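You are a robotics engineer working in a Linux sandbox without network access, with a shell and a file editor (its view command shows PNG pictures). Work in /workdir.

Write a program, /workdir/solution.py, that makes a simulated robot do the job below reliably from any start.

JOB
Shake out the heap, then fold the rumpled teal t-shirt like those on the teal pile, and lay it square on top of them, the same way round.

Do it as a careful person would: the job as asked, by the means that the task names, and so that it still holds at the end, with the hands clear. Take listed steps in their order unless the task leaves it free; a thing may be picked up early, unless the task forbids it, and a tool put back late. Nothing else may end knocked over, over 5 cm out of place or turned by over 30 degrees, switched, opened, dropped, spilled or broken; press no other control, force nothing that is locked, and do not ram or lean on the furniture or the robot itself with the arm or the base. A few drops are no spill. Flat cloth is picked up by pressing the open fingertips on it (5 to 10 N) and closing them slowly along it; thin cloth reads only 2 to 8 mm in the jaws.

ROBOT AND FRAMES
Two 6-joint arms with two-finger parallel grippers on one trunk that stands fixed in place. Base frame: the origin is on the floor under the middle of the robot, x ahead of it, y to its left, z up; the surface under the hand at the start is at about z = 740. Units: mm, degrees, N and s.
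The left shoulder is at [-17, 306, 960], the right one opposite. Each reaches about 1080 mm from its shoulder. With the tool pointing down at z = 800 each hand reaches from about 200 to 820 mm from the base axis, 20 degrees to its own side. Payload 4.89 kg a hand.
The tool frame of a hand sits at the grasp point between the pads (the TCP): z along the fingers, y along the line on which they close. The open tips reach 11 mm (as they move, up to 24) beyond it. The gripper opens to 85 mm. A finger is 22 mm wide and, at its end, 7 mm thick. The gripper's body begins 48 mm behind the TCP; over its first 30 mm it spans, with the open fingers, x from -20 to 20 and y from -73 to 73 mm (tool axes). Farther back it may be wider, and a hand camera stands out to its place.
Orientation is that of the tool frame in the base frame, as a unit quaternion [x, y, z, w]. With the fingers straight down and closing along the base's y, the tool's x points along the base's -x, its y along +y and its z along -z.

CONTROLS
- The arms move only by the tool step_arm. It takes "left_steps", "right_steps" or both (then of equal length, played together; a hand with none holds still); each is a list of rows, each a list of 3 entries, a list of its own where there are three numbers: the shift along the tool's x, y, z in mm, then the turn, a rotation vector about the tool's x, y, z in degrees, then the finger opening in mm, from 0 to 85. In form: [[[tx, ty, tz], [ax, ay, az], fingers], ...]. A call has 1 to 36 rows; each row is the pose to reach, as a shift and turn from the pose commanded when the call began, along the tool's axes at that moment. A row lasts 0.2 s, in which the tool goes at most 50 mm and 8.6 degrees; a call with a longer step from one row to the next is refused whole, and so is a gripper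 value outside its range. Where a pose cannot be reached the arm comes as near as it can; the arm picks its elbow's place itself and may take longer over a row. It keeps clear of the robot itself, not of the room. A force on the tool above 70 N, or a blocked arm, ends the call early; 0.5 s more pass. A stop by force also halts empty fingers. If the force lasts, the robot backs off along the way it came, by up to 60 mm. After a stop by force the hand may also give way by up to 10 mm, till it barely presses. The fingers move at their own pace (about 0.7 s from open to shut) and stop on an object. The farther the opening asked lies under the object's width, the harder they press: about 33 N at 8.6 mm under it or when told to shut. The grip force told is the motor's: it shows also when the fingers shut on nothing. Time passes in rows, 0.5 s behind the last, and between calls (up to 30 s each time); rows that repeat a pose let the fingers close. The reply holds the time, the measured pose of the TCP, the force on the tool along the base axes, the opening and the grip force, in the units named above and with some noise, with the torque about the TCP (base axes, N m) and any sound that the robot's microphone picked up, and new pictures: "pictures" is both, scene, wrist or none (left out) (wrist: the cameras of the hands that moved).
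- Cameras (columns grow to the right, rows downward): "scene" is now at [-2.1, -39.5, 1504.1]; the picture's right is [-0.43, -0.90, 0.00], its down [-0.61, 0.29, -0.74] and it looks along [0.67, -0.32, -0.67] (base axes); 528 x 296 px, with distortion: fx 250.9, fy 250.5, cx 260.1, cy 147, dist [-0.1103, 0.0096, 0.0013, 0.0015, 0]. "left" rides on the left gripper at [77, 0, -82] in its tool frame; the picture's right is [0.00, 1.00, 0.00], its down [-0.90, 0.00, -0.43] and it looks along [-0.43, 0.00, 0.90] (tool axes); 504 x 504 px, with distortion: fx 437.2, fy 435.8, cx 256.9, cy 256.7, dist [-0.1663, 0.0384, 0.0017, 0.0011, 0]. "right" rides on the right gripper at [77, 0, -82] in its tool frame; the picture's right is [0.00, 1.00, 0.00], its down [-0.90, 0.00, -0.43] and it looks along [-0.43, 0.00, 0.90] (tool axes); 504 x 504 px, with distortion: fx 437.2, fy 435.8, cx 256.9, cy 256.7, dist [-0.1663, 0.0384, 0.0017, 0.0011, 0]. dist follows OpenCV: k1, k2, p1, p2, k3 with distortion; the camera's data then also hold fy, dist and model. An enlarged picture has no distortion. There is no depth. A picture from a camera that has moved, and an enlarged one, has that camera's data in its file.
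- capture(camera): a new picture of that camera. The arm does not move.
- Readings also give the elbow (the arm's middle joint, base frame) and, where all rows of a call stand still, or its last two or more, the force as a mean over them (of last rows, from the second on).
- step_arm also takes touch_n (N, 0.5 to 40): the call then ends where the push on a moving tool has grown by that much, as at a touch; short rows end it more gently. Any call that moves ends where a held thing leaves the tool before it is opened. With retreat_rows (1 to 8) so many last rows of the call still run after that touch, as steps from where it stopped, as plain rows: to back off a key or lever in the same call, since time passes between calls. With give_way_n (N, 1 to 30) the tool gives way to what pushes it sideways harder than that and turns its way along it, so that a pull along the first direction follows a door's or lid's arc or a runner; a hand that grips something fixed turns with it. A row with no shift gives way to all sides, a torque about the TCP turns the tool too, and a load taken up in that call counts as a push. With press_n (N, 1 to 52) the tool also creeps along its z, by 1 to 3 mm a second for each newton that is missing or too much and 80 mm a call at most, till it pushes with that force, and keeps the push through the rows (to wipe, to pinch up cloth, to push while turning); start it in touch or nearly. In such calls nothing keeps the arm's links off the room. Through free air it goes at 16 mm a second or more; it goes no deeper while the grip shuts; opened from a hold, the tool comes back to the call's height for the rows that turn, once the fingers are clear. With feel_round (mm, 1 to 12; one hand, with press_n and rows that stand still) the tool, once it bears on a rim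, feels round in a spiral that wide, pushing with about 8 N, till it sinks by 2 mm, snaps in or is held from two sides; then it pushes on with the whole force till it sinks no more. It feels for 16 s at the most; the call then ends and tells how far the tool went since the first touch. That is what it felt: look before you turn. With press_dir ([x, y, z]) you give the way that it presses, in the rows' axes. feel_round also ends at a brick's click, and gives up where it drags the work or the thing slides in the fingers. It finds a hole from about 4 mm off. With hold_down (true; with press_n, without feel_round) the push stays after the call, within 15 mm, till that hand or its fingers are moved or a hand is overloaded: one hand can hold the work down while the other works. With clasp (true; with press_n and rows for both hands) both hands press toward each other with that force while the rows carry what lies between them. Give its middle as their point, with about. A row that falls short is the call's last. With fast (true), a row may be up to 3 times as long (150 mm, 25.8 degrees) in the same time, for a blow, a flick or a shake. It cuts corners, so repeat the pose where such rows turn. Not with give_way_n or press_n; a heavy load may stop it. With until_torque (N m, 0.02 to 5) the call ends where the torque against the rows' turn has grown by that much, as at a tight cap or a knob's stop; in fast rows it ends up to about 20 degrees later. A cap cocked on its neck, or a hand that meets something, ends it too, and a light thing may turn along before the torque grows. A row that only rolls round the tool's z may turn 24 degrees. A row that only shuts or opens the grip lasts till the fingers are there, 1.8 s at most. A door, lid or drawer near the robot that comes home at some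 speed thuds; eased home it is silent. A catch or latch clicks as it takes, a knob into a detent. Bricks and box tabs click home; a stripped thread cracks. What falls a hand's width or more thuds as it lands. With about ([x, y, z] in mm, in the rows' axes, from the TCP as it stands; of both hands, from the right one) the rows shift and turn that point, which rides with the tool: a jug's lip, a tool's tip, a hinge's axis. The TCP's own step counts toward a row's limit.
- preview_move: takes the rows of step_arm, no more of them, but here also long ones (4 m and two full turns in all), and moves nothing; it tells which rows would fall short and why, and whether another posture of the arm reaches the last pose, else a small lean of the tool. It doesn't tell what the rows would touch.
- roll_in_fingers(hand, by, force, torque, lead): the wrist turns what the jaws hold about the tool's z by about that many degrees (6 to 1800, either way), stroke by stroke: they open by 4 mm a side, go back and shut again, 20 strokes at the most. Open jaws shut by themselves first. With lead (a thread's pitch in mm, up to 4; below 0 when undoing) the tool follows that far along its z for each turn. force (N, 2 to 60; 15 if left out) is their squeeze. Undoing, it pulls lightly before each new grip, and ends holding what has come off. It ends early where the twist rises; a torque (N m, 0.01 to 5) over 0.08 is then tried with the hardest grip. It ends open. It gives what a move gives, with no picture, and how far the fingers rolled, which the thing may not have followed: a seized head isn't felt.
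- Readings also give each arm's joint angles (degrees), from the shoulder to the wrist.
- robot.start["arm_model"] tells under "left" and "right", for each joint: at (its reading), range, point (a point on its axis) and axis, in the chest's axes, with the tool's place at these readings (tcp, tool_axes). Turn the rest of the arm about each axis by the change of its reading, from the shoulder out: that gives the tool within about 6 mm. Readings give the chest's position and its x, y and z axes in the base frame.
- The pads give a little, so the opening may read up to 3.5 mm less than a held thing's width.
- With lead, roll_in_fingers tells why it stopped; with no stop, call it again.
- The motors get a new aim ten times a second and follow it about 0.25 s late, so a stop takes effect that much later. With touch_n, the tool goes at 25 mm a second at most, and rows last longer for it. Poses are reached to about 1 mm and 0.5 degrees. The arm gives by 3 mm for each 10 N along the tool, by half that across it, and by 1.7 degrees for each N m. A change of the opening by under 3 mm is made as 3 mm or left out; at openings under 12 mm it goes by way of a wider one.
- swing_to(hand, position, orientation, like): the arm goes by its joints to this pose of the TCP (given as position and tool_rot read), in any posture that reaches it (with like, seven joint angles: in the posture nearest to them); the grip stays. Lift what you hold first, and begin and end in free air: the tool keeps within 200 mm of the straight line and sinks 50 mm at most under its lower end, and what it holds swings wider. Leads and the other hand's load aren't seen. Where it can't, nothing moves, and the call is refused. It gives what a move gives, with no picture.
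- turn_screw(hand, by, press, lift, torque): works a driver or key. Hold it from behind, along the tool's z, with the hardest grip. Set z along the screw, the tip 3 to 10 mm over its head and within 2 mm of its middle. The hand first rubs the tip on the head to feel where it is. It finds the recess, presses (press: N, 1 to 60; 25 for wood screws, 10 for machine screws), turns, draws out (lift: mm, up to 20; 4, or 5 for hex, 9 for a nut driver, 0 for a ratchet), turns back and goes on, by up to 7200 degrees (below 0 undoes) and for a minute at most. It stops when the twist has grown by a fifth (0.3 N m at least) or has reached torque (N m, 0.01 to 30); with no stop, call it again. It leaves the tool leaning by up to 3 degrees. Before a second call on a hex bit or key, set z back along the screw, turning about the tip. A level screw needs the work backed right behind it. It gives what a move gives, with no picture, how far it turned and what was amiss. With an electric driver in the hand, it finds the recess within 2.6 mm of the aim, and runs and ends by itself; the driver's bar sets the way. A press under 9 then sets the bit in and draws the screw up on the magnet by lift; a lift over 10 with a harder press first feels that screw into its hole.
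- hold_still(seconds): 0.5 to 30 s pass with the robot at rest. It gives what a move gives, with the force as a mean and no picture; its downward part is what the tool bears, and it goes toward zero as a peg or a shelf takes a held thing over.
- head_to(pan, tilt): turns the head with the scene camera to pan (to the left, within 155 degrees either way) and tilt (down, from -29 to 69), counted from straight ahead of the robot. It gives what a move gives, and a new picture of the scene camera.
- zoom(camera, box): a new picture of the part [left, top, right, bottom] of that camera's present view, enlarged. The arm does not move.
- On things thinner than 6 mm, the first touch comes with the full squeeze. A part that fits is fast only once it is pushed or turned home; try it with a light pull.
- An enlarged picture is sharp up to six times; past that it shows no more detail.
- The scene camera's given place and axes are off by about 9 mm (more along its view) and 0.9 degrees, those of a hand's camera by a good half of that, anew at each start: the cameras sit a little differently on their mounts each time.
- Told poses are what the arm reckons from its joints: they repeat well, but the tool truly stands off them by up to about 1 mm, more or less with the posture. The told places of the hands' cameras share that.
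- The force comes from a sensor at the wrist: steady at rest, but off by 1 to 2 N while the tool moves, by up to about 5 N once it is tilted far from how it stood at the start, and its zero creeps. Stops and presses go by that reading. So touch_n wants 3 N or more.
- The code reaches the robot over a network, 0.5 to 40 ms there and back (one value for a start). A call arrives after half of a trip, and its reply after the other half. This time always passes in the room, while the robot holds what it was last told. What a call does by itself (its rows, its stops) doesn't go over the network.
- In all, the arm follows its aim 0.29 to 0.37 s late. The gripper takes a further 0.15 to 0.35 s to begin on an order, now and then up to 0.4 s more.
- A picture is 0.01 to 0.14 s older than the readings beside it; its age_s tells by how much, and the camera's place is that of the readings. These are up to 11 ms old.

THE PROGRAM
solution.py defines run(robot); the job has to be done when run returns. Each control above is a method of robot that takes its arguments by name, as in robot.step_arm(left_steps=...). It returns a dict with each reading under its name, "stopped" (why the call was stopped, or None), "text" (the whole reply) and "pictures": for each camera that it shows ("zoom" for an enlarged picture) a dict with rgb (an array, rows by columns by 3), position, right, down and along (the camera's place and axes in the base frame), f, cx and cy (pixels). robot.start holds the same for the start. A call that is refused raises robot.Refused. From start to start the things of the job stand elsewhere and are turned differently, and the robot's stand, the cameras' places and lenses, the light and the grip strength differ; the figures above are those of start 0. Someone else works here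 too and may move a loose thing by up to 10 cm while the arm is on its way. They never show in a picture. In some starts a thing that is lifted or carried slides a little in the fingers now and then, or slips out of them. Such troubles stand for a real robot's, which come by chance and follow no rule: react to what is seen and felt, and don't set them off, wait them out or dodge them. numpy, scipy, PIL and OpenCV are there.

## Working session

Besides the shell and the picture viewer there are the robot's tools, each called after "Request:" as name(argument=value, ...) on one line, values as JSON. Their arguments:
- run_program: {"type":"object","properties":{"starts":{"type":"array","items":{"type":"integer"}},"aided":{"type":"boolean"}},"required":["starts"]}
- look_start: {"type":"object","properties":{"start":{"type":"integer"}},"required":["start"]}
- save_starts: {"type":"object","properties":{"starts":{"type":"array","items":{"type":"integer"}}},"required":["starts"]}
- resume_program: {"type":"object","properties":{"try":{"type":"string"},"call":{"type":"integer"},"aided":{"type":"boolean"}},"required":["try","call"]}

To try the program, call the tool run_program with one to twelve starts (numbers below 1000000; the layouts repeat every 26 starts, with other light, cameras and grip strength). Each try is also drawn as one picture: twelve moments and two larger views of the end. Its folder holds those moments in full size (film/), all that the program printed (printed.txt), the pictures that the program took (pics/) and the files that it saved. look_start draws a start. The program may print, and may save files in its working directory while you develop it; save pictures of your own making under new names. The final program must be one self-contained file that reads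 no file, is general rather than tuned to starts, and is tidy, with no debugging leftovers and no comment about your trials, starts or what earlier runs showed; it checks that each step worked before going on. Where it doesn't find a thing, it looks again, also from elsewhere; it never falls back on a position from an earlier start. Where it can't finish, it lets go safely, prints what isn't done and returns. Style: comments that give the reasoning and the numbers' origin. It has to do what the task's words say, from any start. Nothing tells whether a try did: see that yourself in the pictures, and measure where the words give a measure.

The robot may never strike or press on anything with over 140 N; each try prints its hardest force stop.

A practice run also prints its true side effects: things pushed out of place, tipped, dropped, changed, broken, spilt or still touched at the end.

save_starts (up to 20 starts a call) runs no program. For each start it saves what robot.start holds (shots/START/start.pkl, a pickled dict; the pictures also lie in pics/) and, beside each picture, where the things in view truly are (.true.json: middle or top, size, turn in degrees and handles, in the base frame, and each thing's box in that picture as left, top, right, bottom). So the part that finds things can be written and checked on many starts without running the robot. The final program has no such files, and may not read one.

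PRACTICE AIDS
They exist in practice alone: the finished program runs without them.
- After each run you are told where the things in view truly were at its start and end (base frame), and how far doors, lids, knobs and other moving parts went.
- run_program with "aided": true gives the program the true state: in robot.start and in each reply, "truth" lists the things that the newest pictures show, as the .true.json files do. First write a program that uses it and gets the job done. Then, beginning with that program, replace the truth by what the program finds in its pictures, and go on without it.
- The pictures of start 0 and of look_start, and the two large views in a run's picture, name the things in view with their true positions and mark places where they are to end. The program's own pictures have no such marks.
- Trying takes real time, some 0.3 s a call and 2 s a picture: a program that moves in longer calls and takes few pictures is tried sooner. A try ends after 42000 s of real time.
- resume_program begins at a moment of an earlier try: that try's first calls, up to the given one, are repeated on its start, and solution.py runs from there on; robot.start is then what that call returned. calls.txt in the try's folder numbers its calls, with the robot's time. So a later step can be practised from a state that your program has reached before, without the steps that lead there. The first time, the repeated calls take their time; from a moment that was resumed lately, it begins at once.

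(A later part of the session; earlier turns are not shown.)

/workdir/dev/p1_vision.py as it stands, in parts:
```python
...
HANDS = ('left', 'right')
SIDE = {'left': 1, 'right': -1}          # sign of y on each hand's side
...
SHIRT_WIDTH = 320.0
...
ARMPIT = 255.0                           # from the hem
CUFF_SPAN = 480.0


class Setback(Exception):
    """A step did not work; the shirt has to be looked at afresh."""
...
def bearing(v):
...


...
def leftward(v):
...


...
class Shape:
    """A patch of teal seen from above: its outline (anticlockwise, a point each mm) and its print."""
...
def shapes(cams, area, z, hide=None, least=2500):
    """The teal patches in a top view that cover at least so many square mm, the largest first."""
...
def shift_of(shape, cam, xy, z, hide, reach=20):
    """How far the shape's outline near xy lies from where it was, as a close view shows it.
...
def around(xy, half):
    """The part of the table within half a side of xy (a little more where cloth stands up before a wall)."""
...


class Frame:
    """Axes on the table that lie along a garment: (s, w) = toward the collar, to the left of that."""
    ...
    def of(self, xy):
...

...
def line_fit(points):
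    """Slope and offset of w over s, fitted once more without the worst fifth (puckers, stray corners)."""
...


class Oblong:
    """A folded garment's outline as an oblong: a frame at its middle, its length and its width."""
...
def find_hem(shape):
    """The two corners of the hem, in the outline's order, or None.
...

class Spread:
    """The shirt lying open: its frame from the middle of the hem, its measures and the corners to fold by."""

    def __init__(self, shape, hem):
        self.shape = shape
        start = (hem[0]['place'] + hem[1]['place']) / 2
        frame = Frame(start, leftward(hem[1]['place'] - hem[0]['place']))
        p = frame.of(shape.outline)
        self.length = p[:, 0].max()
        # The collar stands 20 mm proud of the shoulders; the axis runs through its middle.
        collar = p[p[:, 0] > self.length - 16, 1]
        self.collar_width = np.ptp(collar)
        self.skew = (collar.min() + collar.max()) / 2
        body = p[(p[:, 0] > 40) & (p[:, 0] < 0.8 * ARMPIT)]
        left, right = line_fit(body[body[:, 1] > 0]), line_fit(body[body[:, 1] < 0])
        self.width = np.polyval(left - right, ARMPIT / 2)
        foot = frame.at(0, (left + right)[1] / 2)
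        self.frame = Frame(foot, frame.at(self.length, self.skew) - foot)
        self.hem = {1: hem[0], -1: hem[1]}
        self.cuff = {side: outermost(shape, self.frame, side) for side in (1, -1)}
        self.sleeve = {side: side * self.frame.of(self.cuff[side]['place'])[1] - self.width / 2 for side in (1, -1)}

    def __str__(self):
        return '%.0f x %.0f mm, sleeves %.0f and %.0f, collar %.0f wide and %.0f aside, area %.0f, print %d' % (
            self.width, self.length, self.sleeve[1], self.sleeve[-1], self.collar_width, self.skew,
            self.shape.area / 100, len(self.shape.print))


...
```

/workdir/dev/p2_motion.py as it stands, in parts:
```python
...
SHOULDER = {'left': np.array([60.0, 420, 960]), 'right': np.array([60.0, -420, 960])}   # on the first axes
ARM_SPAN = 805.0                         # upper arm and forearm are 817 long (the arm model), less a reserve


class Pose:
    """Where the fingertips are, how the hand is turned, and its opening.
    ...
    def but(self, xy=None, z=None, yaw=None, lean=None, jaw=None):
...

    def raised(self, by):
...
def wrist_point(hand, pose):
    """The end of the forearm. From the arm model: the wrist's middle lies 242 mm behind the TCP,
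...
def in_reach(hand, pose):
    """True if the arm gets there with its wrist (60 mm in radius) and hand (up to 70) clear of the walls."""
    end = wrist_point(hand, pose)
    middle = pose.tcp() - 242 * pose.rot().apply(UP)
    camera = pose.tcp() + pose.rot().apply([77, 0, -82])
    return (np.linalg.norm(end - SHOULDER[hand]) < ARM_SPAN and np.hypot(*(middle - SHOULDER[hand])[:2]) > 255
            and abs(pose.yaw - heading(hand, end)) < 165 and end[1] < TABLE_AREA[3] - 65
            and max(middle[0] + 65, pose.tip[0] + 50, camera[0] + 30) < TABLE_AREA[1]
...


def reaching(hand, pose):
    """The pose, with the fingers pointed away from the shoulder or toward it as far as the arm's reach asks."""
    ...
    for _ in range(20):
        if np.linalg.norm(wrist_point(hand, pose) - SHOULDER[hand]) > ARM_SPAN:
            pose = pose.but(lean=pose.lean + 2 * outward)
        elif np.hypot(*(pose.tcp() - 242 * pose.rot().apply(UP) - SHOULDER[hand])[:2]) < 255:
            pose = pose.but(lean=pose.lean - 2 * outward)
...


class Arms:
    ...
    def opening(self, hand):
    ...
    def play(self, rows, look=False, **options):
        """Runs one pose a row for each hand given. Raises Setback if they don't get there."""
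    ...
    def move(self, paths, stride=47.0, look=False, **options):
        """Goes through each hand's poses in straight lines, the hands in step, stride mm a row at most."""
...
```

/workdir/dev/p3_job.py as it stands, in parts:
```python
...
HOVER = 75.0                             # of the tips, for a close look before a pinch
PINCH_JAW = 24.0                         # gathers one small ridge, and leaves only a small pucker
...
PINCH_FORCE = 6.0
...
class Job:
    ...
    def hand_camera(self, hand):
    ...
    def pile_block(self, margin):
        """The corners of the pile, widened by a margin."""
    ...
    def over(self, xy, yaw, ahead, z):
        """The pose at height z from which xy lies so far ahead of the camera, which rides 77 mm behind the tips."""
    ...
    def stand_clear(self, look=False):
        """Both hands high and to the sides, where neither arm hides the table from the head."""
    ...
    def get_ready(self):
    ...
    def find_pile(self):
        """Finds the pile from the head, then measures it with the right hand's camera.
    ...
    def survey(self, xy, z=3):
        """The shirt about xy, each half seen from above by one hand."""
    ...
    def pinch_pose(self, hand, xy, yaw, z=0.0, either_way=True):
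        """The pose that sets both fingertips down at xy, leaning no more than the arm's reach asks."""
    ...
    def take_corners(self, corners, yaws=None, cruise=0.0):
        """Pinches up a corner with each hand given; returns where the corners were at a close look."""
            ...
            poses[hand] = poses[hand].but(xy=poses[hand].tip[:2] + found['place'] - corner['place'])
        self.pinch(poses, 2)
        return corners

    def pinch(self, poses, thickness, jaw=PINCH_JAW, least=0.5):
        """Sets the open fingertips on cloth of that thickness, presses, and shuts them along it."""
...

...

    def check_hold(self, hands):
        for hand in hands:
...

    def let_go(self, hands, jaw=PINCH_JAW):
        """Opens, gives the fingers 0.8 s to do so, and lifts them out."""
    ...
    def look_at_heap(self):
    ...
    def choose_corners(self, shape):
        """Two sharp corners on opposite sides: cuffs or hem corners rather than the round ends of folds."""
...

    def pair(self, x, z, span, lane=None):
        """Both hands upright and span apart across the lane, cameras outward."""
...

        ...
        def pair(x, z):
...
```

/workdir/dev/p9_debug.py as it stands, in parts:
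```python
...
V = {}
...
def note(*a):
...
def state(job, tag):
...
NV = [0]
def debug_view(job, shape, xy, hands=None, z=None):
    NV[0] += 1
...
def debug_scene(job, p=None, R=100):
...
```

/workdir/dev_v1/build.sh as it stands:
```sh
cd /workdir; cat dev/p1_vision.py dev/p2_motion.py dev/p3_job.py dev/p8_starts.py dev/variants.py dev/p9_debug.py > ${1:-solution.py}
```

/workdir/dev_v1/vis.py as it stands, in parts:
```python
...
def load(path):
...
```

View /workdir/view/a.png

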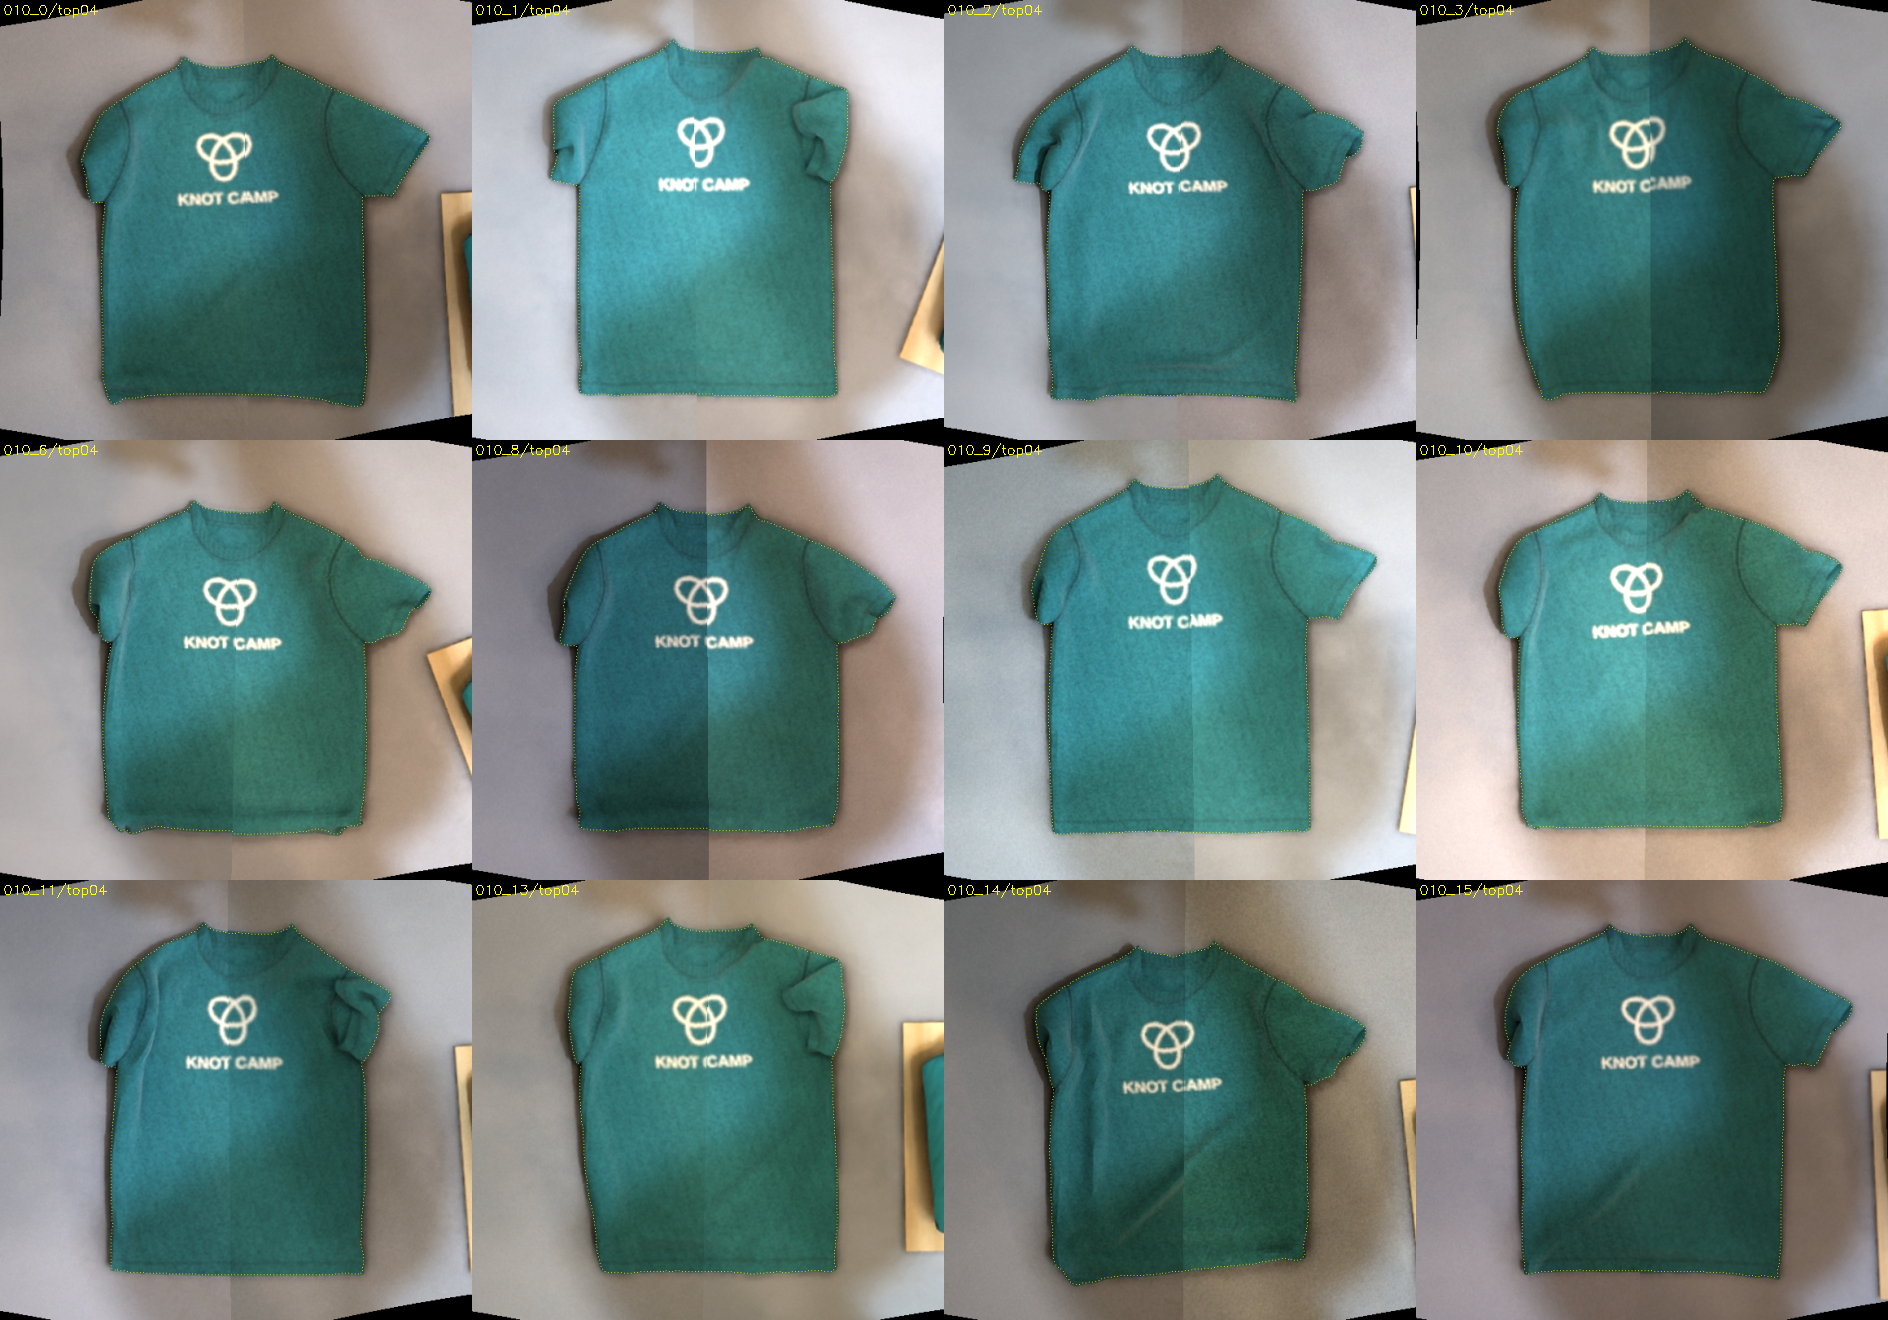

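View /workdir/view/b.png

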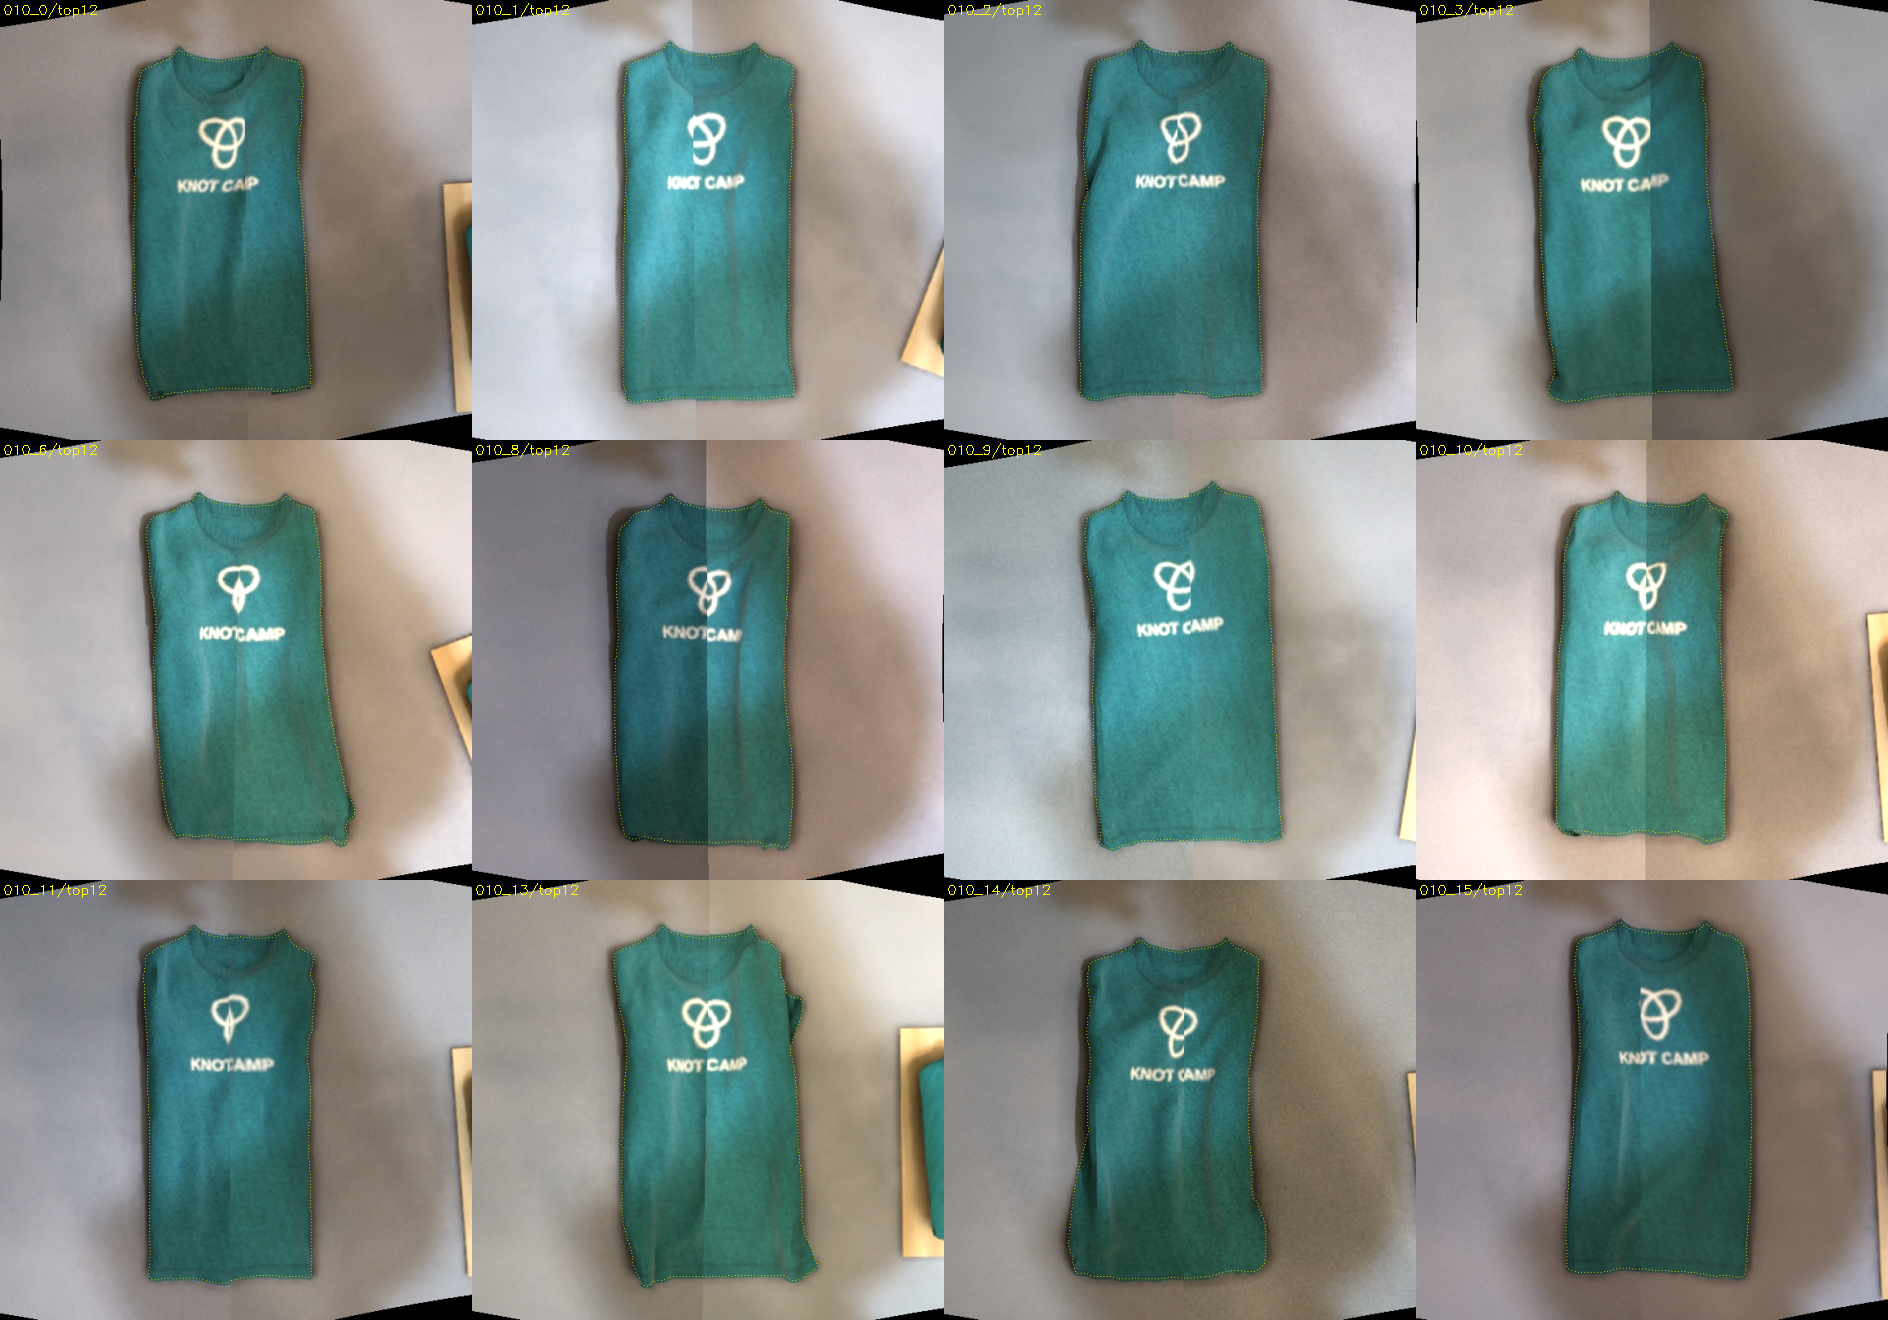

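View /workdir/view/c.png

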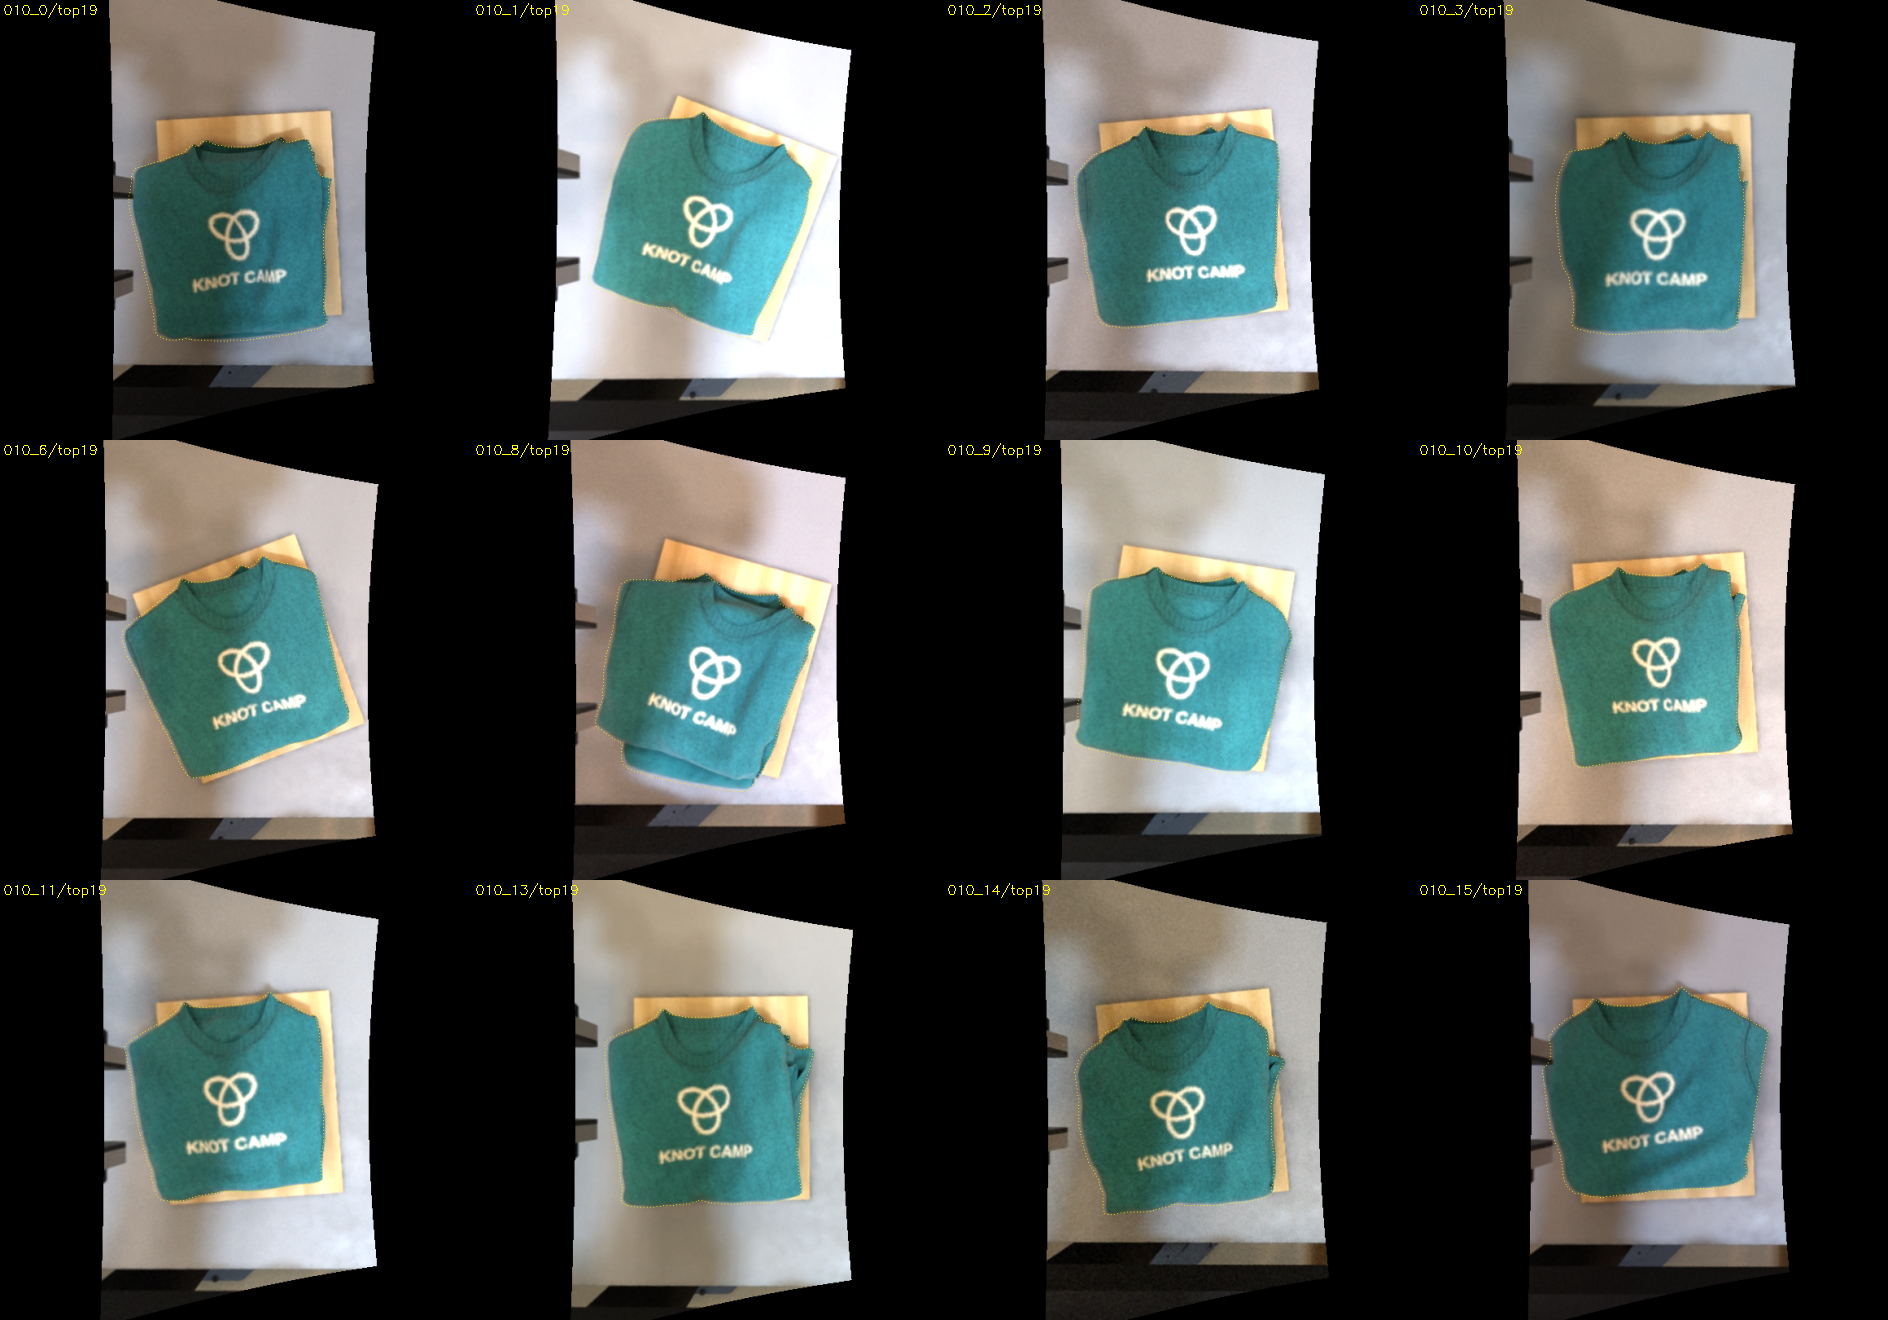

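```bash
cd /workdir; cp -r dev dev_v2; python3 - <<'E'
import re
p='dev/p2_motion.py'; s=open(p).read()
s=s.replace("""ARM_SPAN = 805.0                         # upper arm and forearm are 817 long (the arm model), less a reserve
""","""ARM_SPAN = 805.0                         # upper arm and forearm are 817 long (the arm model), less a reserve
ARM_FOLDED = 165.0                       # what they span with the elbow at the end of its range, and a reserve
""")
s=s.replace("""    return (np.linalg.norm(end - SHOULDER[hand]) < ARM_SPAN and np.hypot""","""    return (ARM_FOLDED < np.linalg.norm(end - SHOULDER[hand]) < ARM_SPAN and np.hypot""")
s=s.replace("""        if np.linalg.norm(wrist_point(hand, pose) - SHOULDER[hand]) > ARM_SPAN:
            pose = pose.but(lean=pose.lean + 2 * outward)
        elif np.hypot(""","""        span = np.linalg.norm(wrist_point(hand, pose) - SHOULDER[hand])
        if span > ARM_SPAN:
            pose = pose.but(lean=pose.lean + 2 * outward)
        elif span < ARM_FOLDED or np.hypot(""")
open(p,'w').write(s)

p='dev/p3_job.py'; s=open(p).read()
a=s.index("    def pinch(self, poses"); b=s.index("    def check_hold")
s=s[:a]+'''    def pinch(self, poses, thickness, jaw=PINCH_JAW, least=0.5, firm=False):
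        """Sets the open fingertips on cloth of that thickness, presses, and shuts them along it."""
        arms = self.arms
        todo = dict(poses)
        for attempt in range(3):
            arms.move({hand: [pose.but(jaw=jaw).raised(thickness + 14), pose.but(jaw=jaw).raised(thickness + 1)] for hand, pose in todo.items()})
            arms.play({hand: [arms.pose[hand].but(jaw=j) for j in (jaw, jaw, jaw, 0)] for hand in todo}, press_n=PINCH_FORCE)
            state(self, 'pinched %d' % jaw)
            for _ in range(2 if firm else 0):
                slack = [hand for hand in todo if arms.reply[hand + '_grasp_force'] < 10]
                if slack:
                    arms.play({hand: [arms.pose[hand].but(jaw=j) for j in (max(8, arms.opening(hand) + 3.5), 0)] for hand in slack})
                    state(self, 'bitten')
            todo = {hand: pose for hand, pose in todo.items() if arms.opening(hand) < least}
            if not todo or (attempt and all(arms.opening(hand) > 1 for hand in todo)) or attempt == 2:
                break
            self.let_go(todo, jaw)
            jaw += 6
        self.check_hold(poses)

    def take(self, shape, poses, thickness, jaw, least, firm=False):
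        """Pinches a flat shape at these poses, put right by a close look."""
        self.arms.move({hand: pose.but(jaw=jaw).raised(HOVER) for hand, pose in poses.items()}, look=True)
        poses = dict(poses)
        for hand, pose in poses.items():
            shift, wrong = shift_of(shape, self.hand_camera(hand), pose.tip[:2], self.table + thickness, self.pile_block(8))
            note('take', hand, pose.tip.round(), pose.lean.round(), shift, 100 * wrong)
            poses[hand] = pose.but(xy=pose.tip[:2] + shift)
        self.pinch(poses, thickness, jaw, least, firm or V.get('firm'))

'''+s[b:]
s=s.replace("self.pinch(poses, 2)\n","self.pinch(poses, 2, firm=True)\n")
a=s.index("    def pair(self, x, z"); 
s=s[:a]+'''    def pair(self, x, z, span, yaw=90):
        """Both hands span apart across the lane, cameras turned outward by yaw; near the wall they lean away from it."""
        lean = (np.clip((x - 740) / 5, 0, 15), 0)
        return {hand: reaching(hand, Pose([x, self.lane + SIDE[hand] * span / 2, self.table + z], -yaw * SIDE[hand], lean)) for hand in HANDS}

    def follow(self, stages, **options):
        self.arms.move({hand: [stage[hand] for stage in stages] for hand in stages[0]}, **options)
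        self.check_hold(stages[0])

    def span(self):
        return np.linalg.norm(self.arms.pose['left'].tip - self.arms.pose['right'].tip)

    def shake_out(self, shape):
        arms = self.arms
        self.take_corners(self.choose_corners(shape), cruise=130)
        rise = {hand: arms.pose[hand].but(xy=arms.pose[hand].tip[:2] + [-30, 70], z=self.table + 130) for hand in HANDS}
        self.follow([rise, self.pair(560, 440, max(self.span(), V.get('span0', 290)))])
        for _ in range(3):
            self.follow([self.pair(560, 440, V.get('span1', 510))], stride=10, touch_n=3)
            pull = (arms.reply['right_ft_force'][1] - arms.reply['left_ft_force'][1]) / 2
            note('span', self.span(), 'pull', pull, arms.reply['stopped'])
            if not arms.reply['stopped'] or pull > 1.5:
                break
        span = self.span() - (14 if arms.reply['stopped'] else 0)
        state(self, 'taut')
        beats = [self.pair(560 + dx, 440 + dz, span) for dx, dz in ((0, 0), (-55, 35), (45, -35), (-55, 35), (45, -35), (0, 0), (0, 0))]
        arms.play({hand: [beat[hand] for beat in beats] for hand in HANDS}, fast=True)
        self.follow([self.pair(x, z, span) for x, z in V['lay']])
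        self.let_go(HANDS)
        return self.survey(np.array([610, self.lane]))

    def lay_out(self, shape, hem, path):
        ends = [c['place'] for c in hem]
        frame = Frame(np.mean(ends, axis=0), leftward(ends[1] - ends[0]))
        half, jaw = np.linalg.norm(ends[1] - ends[0]) / 2, 36
        poses = {hand: self.pinch_pose(hand, frame.at(17, SIDE[hand] * (half - jaw / 2 - 11)), bearing(frame.along), either_way=False) for hand in HANDS}
        self.take(shape, poses, 3, jaw, 1.8)
        span = self.span()
        self.follow([self.pair(x, z, span, 0) for x, z in path])
        self.let_go(HANDS, jaw)
        return self.survey(np.array([500, self.lane]))

    # ---- folding

    def sweep_off(self, way, length, jaw=20):
        """Opens and leaves toward the fold, so that the trailing finger tips the ridge over."""
        pose = self.arms.pose
        self.arms.move({hand: [pose[hand].but(jaw=jaw), pose[hand].but(jaw=jaw).raised(2), pose[hand].but(jaw=jaw).raised(4),
                               reaching(hand, pose[hand].but(xy=pose[hand].tip[:2] + length * way, jaw=jaw).raised(6)),
                               reaching(hand, pose[hand].but(xy=pose[hand].tip[:2] + length * way, jaw=jaw).raised(60))] for hand in HANDS}, stride=25)

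    def fold_side(self, shape, frame, side, creases, path):
        arms = self.arms
        jaw = V.get('sjaw', 30)
        p = frame.of(shape.outline)
        hem = p[(np.abs(side * p[:, 1] - creases[0]) < jaw / 2) & (p[:, 0] < 100), 0].max()
        shoulder = p[(np.abs(side * p[:, 1] - creases[1] - 8) < jaw / 2) & (p[:, 0] > 300), 0].min()
        near, far = HANDS[::side]
        yaw = bearing(frame.along)
        poses = {near: self.pinch_pose(near, frame.at(hem + 15, side * creases[0]), yaw, either_way=False),
                 far: self.pinch_pose(far, frame.at(shoulder - 13, side * creases[1]), yaw, either_way=False)}
        self.take(shape, poses, 3, jaw, 1.8)
        start, inward = dict(arms.pose), -side * frame.across
        scale = {near: V.get('nearscale', 1), far: 1}

        def at(u, h):
            return {hand: reaching(hand, start[hand].but(xy=start[hand].tip[:2] + (u * (scale[hand] if u > 30 else 1)) * inward,
                                                         z=self.table + h * (scale[hand] if h > 30 else 1))) for hand in HANDS}
        up, down = path
        self.follow([at(u, h) for u, h in up], stride=40)
        self.follow([at(u, h) for u, h in down], stride=25)
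        state(self, 'turned')
        self.sweep_off(-inward, V.get('sweep', 35))

    def fold_sides(self, spread):
        frame, creases = spread.frame, V.get('creases', (85, 83))
        middle = frame.at(spread.length / 2, 0)
        self.fold_side(spread.shape, frame, 1, creases, V['spath'][0])
        shape = self.survey(middle + 15 * frame.across, 6)
        p = frame.of(shape.outline)
        body = p[(p[:, 0] > 40) & (p[:, 0] < 0.8 * ARMPIT)]
        edge = line_fit(p[(p[:, 0] > 40) & (p[:, 0] < spread.length - 60) & (p[:, 1] > 20)])
        other = line_fit(body[body[:, 1] < 0])
        collar = collar_of(shape, frame)
        note('first fold', np.polyval(edge, [0, 200, 400]), 'max', p[:, 1].max(), 'other side', np.polyval(other, [0, 200]), 'print', frame.of(shape.print).mean(axis=0), 'collar', frame.of(collar))
        # The axis anew: from half a width beside the side that is still open to the middle of the collar.
        foot = frame.at(0, other[1] + SHIRT_WIDTH / 2)
        frame = Frame(foot, collar - foot)
        self.fold_side(shape, frame, -1, creases, V['spath'][1])
        strip = Oblong(self.survey(frame.at(spread.length / 2, 0), 10), frame.along)
        note('strip', strip, frame.of(strip.frame.origin), 'collar', strip.frame.of(collar_of(strip.shape, strip.frame)))
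        return strip

    def put_on_pile(self, strip):
        arms, pile = self.arms, self.pile
        spread, jaw = V.get('spread', 66), V.get('pjaw', 56)
        frame = strip.frame
        upper = pile.length - 3
        poses = {hand: Pose([*frame.at(strip.length / 2 - upper, SIDE[hand] * spread), self.table], bearing(frame.along) - 90 * SIDE[hand]) for hand in HANDS}
        self.take(strip.shape, poses, 8, jaw, 3.5, V.get('pfirm', True))
        start = dict(arms.pose)
        spread = self.span() / 2 + V.get('pwiden', 0)
        hang = upper - jaw / 2
        turn, far = bearing(pile.frame.along), pile.length / 2

        def at(s, h):
            return {hand: reaching(hand, Pose([*pile.frame.at(s, SIDE[hand] * spread), self.pile_top + h], turn - 90 * SIDE[hand])) for hand in HANDS}

        def lift(s, h):
            return {hand: start[hand].but(xy=start[hand].tip[:2] + s * frame.along, z=self.table + h) for hand in HANDS}
        k = V.get('plift', 0.7)
        self.follow([lift(k * hang, hang), lift(k * hang, hang + 20), at(far + 80, hang - 15)])
        debug_scene(self)
        end = far - hang + V.get('pend', 0)
        path = V.get('ppath', ((1.3, 0.8), (1.05, 0.7), (0.75, 0.58), (0.45, 0.38), (0.15, 0.19)))
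        self.follow([at(end + a * hang, b * hang) for a, b in path] + [at(end, V.get('ph', 28))], stride=30)
        state(self, 'laid')
        self.sweep_off(-pile.frame.along, V.get('psweep', 0), 30)
        view = Pose([*(pile.frame.origin - 25 * pile.frame.across), self.pile_top + 330], turn + 90, -16 * pile.frame.across, PINCH_JAW)
        arms.move({'left': Pose([450, 50, 1000], -60, jaw=PINCH_JAW), 'right': view}, look=True)
        found = shapes([self.hand_camera('right')], around(pile.frame.origin, 220), self.pile_top + 22)
        debug_view(self, found[0], pile.frame.origin, ['right'], self.pile_top + 22)
        stack = Oblong(found[0], pile.frame.along)
        p = pile.frame.of(found[0].outline)
        note('stack', stack, 'extent', p.min(axis=0), p.max(axis=0), 'collar', pile.frame.of(collar_of(found[0], pile.frame)), 'camera', pile.frame.of(self.hand_camera('right').place[:2]))
        self.stand_clear()
        debug_scene(self, np.r_[pile.frame.origin, 790], 55)
        state(self, 'end')

    def do(self):
        self.get_ready()
        self.find_pile()
        shape = self.shake_out(self.look_at_heap())
        state(self, 'laid out')
        for path in (V['hempath'], FULL):
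            hem = find_hem(shape)
            if not hem:
                raise Setback('no hem')
            shape = self.lay_out(shape, hem, path)
            state(self, 'laid out')
            hem = find_hem(shape)
            if hem:
                spread = Spread(shape, hem)
                note('spread', spread, spread.frame.origin, bearing(spread.frame.along), 'print', spread.frame.of(shape.print).mean(axis=0))
                if spread.length > 412:
                    break
        strip = self.fold_sides(spread)
        state(self, 'strip')
        self.put_on_pile(strip)
'''
open(p,'w').write(s)

p='dev/p1_vision.py'; s=open(p).read()
s=s.replace('''class Spread:''','''def collar_of(shape, frame):
    """The point midway between the collar's two tips, which stand out at the far end of the frame."""
    p = frame.of(shape.outline)
    first = p[np.argmax(p[:, 0])]
    others = p[np.abs(np.abs(p[:, 1] - first[1]) - COLLAR_TIPS) < 25]
    return frame.at(*(first + others[np.argmax(others[:, 0])]) / 2)


class Spread:''')
s=s.replace("CUFF_SPAN = 480.0\n","CUFF_SPAN = 480.0\nCOLLAR_TIPS = 112.0                      # between the two ends of the collar, its highest points\n")
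s=s.replace("""        self.skew = (collar.min() + collar.max()) / 2
""","""        self.skew = frame.of(collar_of(shape, frame))[1]
""")
open(p,'w').write(s)

p='dev/p9_debug.py'; s=open(p).read()
s=s.replace("""def debug_view(""","""def pile_truth(job):
    r = job.arms.reply
    print('    piles', [(t['name'], t['centre'], t.get('yaw')) for t in r.get('truth', []) if t['name'] != 'teal t-shirt'])
def debug_view(""")
open(p,'w').write(s)
E
cat > dev/variants.py <<'E'

S1 = (((70, 80), (135, 140)), ((60, 52), (0, 7)))
S5 = (((80, 90), (155, 175)), ((150, 135), (70, 60), (0, 7)))
S6 = (((70, 80), (140, 150)), ((135, 115), (70, 55), (15, 7)))
S7 = (((60, 70), (115, 125)), ((55, 48), (8, 7)))
FULL = ((650, 260), (745, 430), (745, 385), (640, 335), (360, 30), (310, 5))
NEAR = ((390, 400), (410, 320), (700, 40), (740, 8))
FAR = ((450, 400), (470, 320), (760, 40), (800, 8))
BACK1 = ((450, 400), (470, 320), (740, 155), (790, 150), (690, 35), (670, 8))
BACK2 = ((450, 400), (470, 320), (740, 125), (800, 120), (730, 30), (715, 8))
VARIANTS = {
 0: dict(lay=FAR, hempath=((520, 60), (340, 60), (300, 5)), spath=(S1, S1)),
 1: dict(lay=FAR, hempath=((570, 130), (380, 120), (300, 5)), spath=(S5, S1), psweep=25),
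 2: dict(lay=FAR, hempath=((620, 210), (440, 190), (330, 30), (300, 5)), spath=(S6, S6), creases=(88, 84)),
 3: dict(lay=FAR, hempath=((730, 290), (560, 290), (350, 30), (305, 5)), spath=(S5, S7), nearscale=0.75),
 6: dict(lay=NEAR, hempath=((650, 240), (740, 340), (600, 320), (360, 30), (310, 5)), spath=(S1, S1), creases=(80, 80), pwiden=3),
 8: dict(lay=NEAR, hempath=((650, 260), (745, 380), (640, 345), (360, 30), (310, 5)), spath=(S5, S6), creases=(80, 84), plift=0.35),
 9: dict(lay=BACK1, hempath=((500, 50), (340, 50), (310, 5)), spath=(S1, S1), nearscale=0.75, ph=34),
 10: dict(lay=BACK1, hempath=((540, 150), (400, 140), (310, 5)), spath=(S7, S7), creases=(82, 80), pjaw=48),
 11: dict(lay=BACK2, hempath=((520, 90), (360, 90), (310, 5)), spath=(S6, S1), psweep=25, ph=34, pfirm=False),
 13: dict(lay=BACK2, hempath=((620, 220), (450, 200), (330, 30), (310, 5)), spath=(S1, S7), sweep=0, creases=(84, 78)),
 14: dict(lay=FAR, hempath=((700, 250), (770, 340), (560, 300), (350, 30), (305, 5)), spath=(S6, S6), nearscale=0.75, creases=(84, 80), firm=True),
 15: dict(lay=NEAR, hempath=FULL, spath=(S5, S1), creases=(84, 80), span0=440),
}
E
python3 - <<'E'
import pickle,numpy as np,sys
sys.path.insert(0,'/workdir/dev')
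exec(open('/workdir/dev/p1_vision.py').read())
for k in [0,1,2,3,6,8,9,10,11,13,14,15]:
    out=[]
    for n in ('04','08','12'):
        o,pr,w=pickle.load(open(f'/workdir/runs/010_start{k}/shape{n}.pkl','rb'))
        sh=Shape(o,pr,w); f=Frame([0,0],np.array([1.,0])); p=f.of(o); first=p[np.argmax(p[:,0])]; c=collar_of(sh,f)
        out.append((c.round().tolist(),round(2*np.linalg.norm(first-c))))
    print(k,out)
E
bash dev/build.sh; python3 dev/mock.py solution.py 0 1 9 11 14 2>&1 | grep -v '^ *$' | cut -c1-200 | grep -v '^\[\|^take'
```

```text
0 [([699.0, 109.0], 106), ([700.0, 142.0], 107), ([697.0, 119.0], 107)]
1 [([715.0, 112.0], 102), ([720.0, 141.0], 102), ([719.0, 116.0], 105)]
2 [([712.0, 106.0], 104), ([713.0, 156.0], 111), ([714.0, 101.0], 110)]
3 [([716.0, 116.0], 114), ([714.0, 166.0], 104), ([714.0, 135.0], 114)]
6 [([693.0, 120.0], 98), ([697.0, 135.0], 105), ([697.0, 116.0], 108)]
8 [([690.0, 104.0], 106), ([691.0, 137.0], 109), ([693.0, 98.0], 111)]
9 [([724.0, 104.0], 101), ([721.0, 63.0], 100), ([719.0, 112.0], 107)]
10 [([705.0, 110.0], 106), ([706.0, 148.0], 105), ([706.0, 96.0], 106)]
11 [([715.0, 86.0], 108), ([715.0, 101.0], 108), ([712.0, 93.0], 112)]
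13 [([718.0, 109.0], 103), ([718.0, 89.0], 106), ([718.0, 108.0], 110)]
14 [([691.0, 105.0], 95), ([688.0, 144.0], 104), ([687.0, 105.0], 108)]
15 [([713.0, 103.0], 99), ([714.0, 37.0], 102), ([717.0, 89.0], 107)]
start 0 {'lay': ((450, 400), (470, 320), (760, 40), (800, 8)), 'hempath': ((520, 60), (340, 60), (300, 5)), 'spath': ((((70, 80), (135, 140)), ((60, 52), (0, 7))), (((70, 80), (135, 140)), ((60, 52), 
calibrate 4 2.4 [  -0.     1.5    4.9    0.1    0.     0.    -0.1    1.7    5.     0.2    0.     0.   369.3 -273.7  790. ]
pile 188 x 231 mm at (401, -271), turned 5.6, taper 4, overhang 2, fill 0.96 790.0 print [-27.4  -0.2] [-62.6 -52.1  15.6  52.2]
corner left [ 694. -277.] [-0.6 -2. ]
corner right [ 788. -503.] [-1.3  1.3]
span 430.0 pull 0.0 force changed by as much as was asked
span 478.0 pull 0.0 force changed by as much as was asked
span 510.0 pull 0.0 None
spread 317 x 425 mm, sleeves 107 and 47, collar 115 wide and -39 aside, area 1396, print 1895 [285.5  99.8] -5.3 print [250.5  23.1]
first fold [ 94.6 113.2 131.9] max 128.7 other side [-160.3 -141.9] print [250.5  23. ] collar [421.   35.3]
strip 191 x 418 mm at (497, 100), turned -0.0, taper -0, overhang 1, fill 0.97 [211.5   1.8] collar [209.  -5.]
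stack 168 x 215 mm at (402, -281), turned 5.3, taper 2, overhang 1, fill 0.97 extent [-108.3  -94.6] [107.6  75. ] collar [105.9 -13.7] camera [  0.1 -67.3]
start 1 {'lay': ((450, 400), (470, 320), (760, 40), (800, 8)), 'hempath': ((570, 130), (380, 120), (300, 5)), 'spath': ((((80, 90), (155, 175)), ((150, 135), (70, 60), (0, 7))), (((70, 80), (135, 140)
calibrate 4 2.2 [  -0.1    1.4    4.9    0.1    0.1    0.    -0.1    1.6    5.     0.2    0.    -0.1  395.5 -262.6  790.1]
pile 189 x 228 mm at (425, -272), turned -19.4, taper 1, overhang 1, fill 0.97 790.1 print [-28.9  -0.9] [-64.  -52.8  14.   53. ]
corner left [ 597. -272.] [ 0.3 -0.9]
corner right [ 721. -483.] [-1.  1.]
span 430.0 pull 0.0 force changed by as much as was asked
span 478.0 pull 0.0 force changed by as much as was asked
span 510.0 pull 0.0 None
spread 317 x 424 mm, sleeves 107 and 47, collar 114 wide and -39 aside, area 1397, print 1867 [285.7 119.7] -5.3 print [250.6  22.8]
first fold [ 94.7 113.4 132.1] max 129.0 other side [-160.4 -141.7] print [250.3  22.7] collar [420.9  34.4]
strip 191 x 419 mm at (497, 120), turned 0.0, taper -0, overhang 1, fill 0.97 [211.8   2.5] collar [209.    4.2]
stack 168 x 215 mm at (420, -281), turned -19.5, taper 1, overhang 1, fill 0.97 extent [-108.6  -94.5] [106.7  74.8] collar [105.8 -10.5] camera [  0.1 -67.4]
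start 9 {'lay': ((450, 400), (470, 320), (740, 155), (790, 150), (690, 35), (670, 8)), 'hempath': ((500, 50), (340, 50), (310, 5)), 'spath': ((((70, 80), (135, 140)), ((60, 52), (0, 7))), (((70, 80), 
calibrate 4 2.6 [   0.     1.5    4.8    0.1    0.     0.    -0.1    1.8    5.     0.3    0.     0.   379.3 -297.7  789.6]
pile 189 x 228 mm at (413, -301), turned -7.6, taper 3, overhang 1, fill 0.97 789.6 print [-28.8  -0.9] [-64.1 -52.8  14.   52. ]
corner left [ 709. -291.] [ 0.4 -1.9]
corner right [ 768. -528.] [1.  0.8]
span 430.0 pull 0.0 force changed by as much as was asked
span 478.0 pull 0.0 force changed by as much as was asked
span 510.0 pull 0.0 None
spread 318 x 424 mm, sleeves 77 and 79, collar 115 wide and 2 aside, area 1397, print 1897 [285.6  99.7] 0.3 print [251.4  -1.5]
first fold [95.  93.6 92.2] max 95.1 other side [-159.7 -159.5] print [251.4  -1.3] collar [422.4   3.2]
strip 191 x 418 mm at (497, 100), turned -0.1, taper -1, overhang 1, fill 0.97 [211.3  -2.8] collar [209.   -4.5]
stack 168 x 215 mm at (411, -311), turned -7.8, taper 1, overhang 1, fill 0.97 extent [-109.   -94.6] [106.4  74.8] collar [105.2 -12.6] camera [  0.1 -67.2]
start 11 {'lay': ((450, 400), (470, 320), (740, 125), (800, 120), (730, 30), (715, 8)), 'hempath': ((520, 90), (360, 90), (310, 5)), 'spath': ((((70, 80), (140, 150)), ((135, 115), (70, 55), (15, 7)))
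calibrate 4 2.6 [   0.     1.5    4.8    0.1    0.     0.    -0.2    1.7    5.     0.3    0.    -0.   403.3 -294.7  789.6]
pile 188 x 231 mm at (436, -291), turned 6.6, taper 5, overhang 2, fill 0.96 789.6 print [-27.6  -0.3] [-62.7 -52.3  15.5  52.1]
corner left [ 677. -328.] [-0.5 -2.3]
corner right [ 765. -556.] [0.2 0.6]
span 436.7 pull 0.0 force changed by as much as was asked
span 473.3 pull 0.0 force changed by as much as was asked
span 510.0 pull 0.0 None
spread 318 x 424 mm, sleeves 108 and 47, collar 115 wide and -40 aside, area 1397, print 1898 [285.8  99.6] -5.4 print [250.1  23.5]
first fold [ 94.8 113.7 132.7] max 129.6 other side [-160.3 -141.4] print [250.1  23. ] collar [420.7  35.4]
strip 192 x 418 mm at (497, 99), turned 0.0, taper 2, overhang 0, fill 0.97 [211.2   2.1] collar [209.    5.8]
stack 168 x 215 mm at (437, -301), turned 6.3, taper 2, overhang 1, fill 0.97 extent [-108.4  -94.7] [107.4  74.8] collar [106.2 -12. ] camera [  0.2 -67.3]
start 14 {'lay': ((450, 400), (470, 320), (760, 40), (800, 8)), 'hempath': ((700, 250), (770, 340), (560, 300), (350, 30), (305, 5)), 'spath': ((((70, 80), (140, 150)), ((135, 115), (70, 55), (15, 7))
calibrate 4 2.4 [  -0.     1.5    4.9    0.1    0.     0.     0.     1.6    4.6    0.2   -0.    -0.   365.5 -298.9  789.5]
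pile 189 x 232 mm at (397, -295), turned 7.5, taper 6, overhang 1, fill 0.96 789.5 print [-27.6  -0.2] [-62.7 -52.4  15.5  52.1]
corner left [ 590. -346.] [ 0.2 -2. ]
corner right [ 694. -567.] [0.  0.2]
span 430.0 pull 0.0 force changed by as much as was asked
span 470.0 pull 0.0 force changed by as much as was asked
span 510.0 pull 0.0 None
spread 318 x 424 mm, sleeves 77 and 80, collar 115 wide and 2 aside, area 1398, print 1895 [286.   99.5] 0.2 print [251.   -1.1]
first fold [94.8 94.5 94.2] max 95.4 other side [-159.2 -160.4] print [251.   -1.1] collar [422.    2.8]
strip 191 x 418 mm at (497, 100), turned -0.0, taper -1, overhang 1, fill 0.97 [211.   -2.6] collar [209.  -6.]
stack 168 x 215 mm at (398, -305), turned 7.3, taper 2, overhang 1, fill 0.97 extent [-108.4  -94.7] [107.4  74.9] collar [106.6  -9.3] camera [ -0.  -67.4]
```

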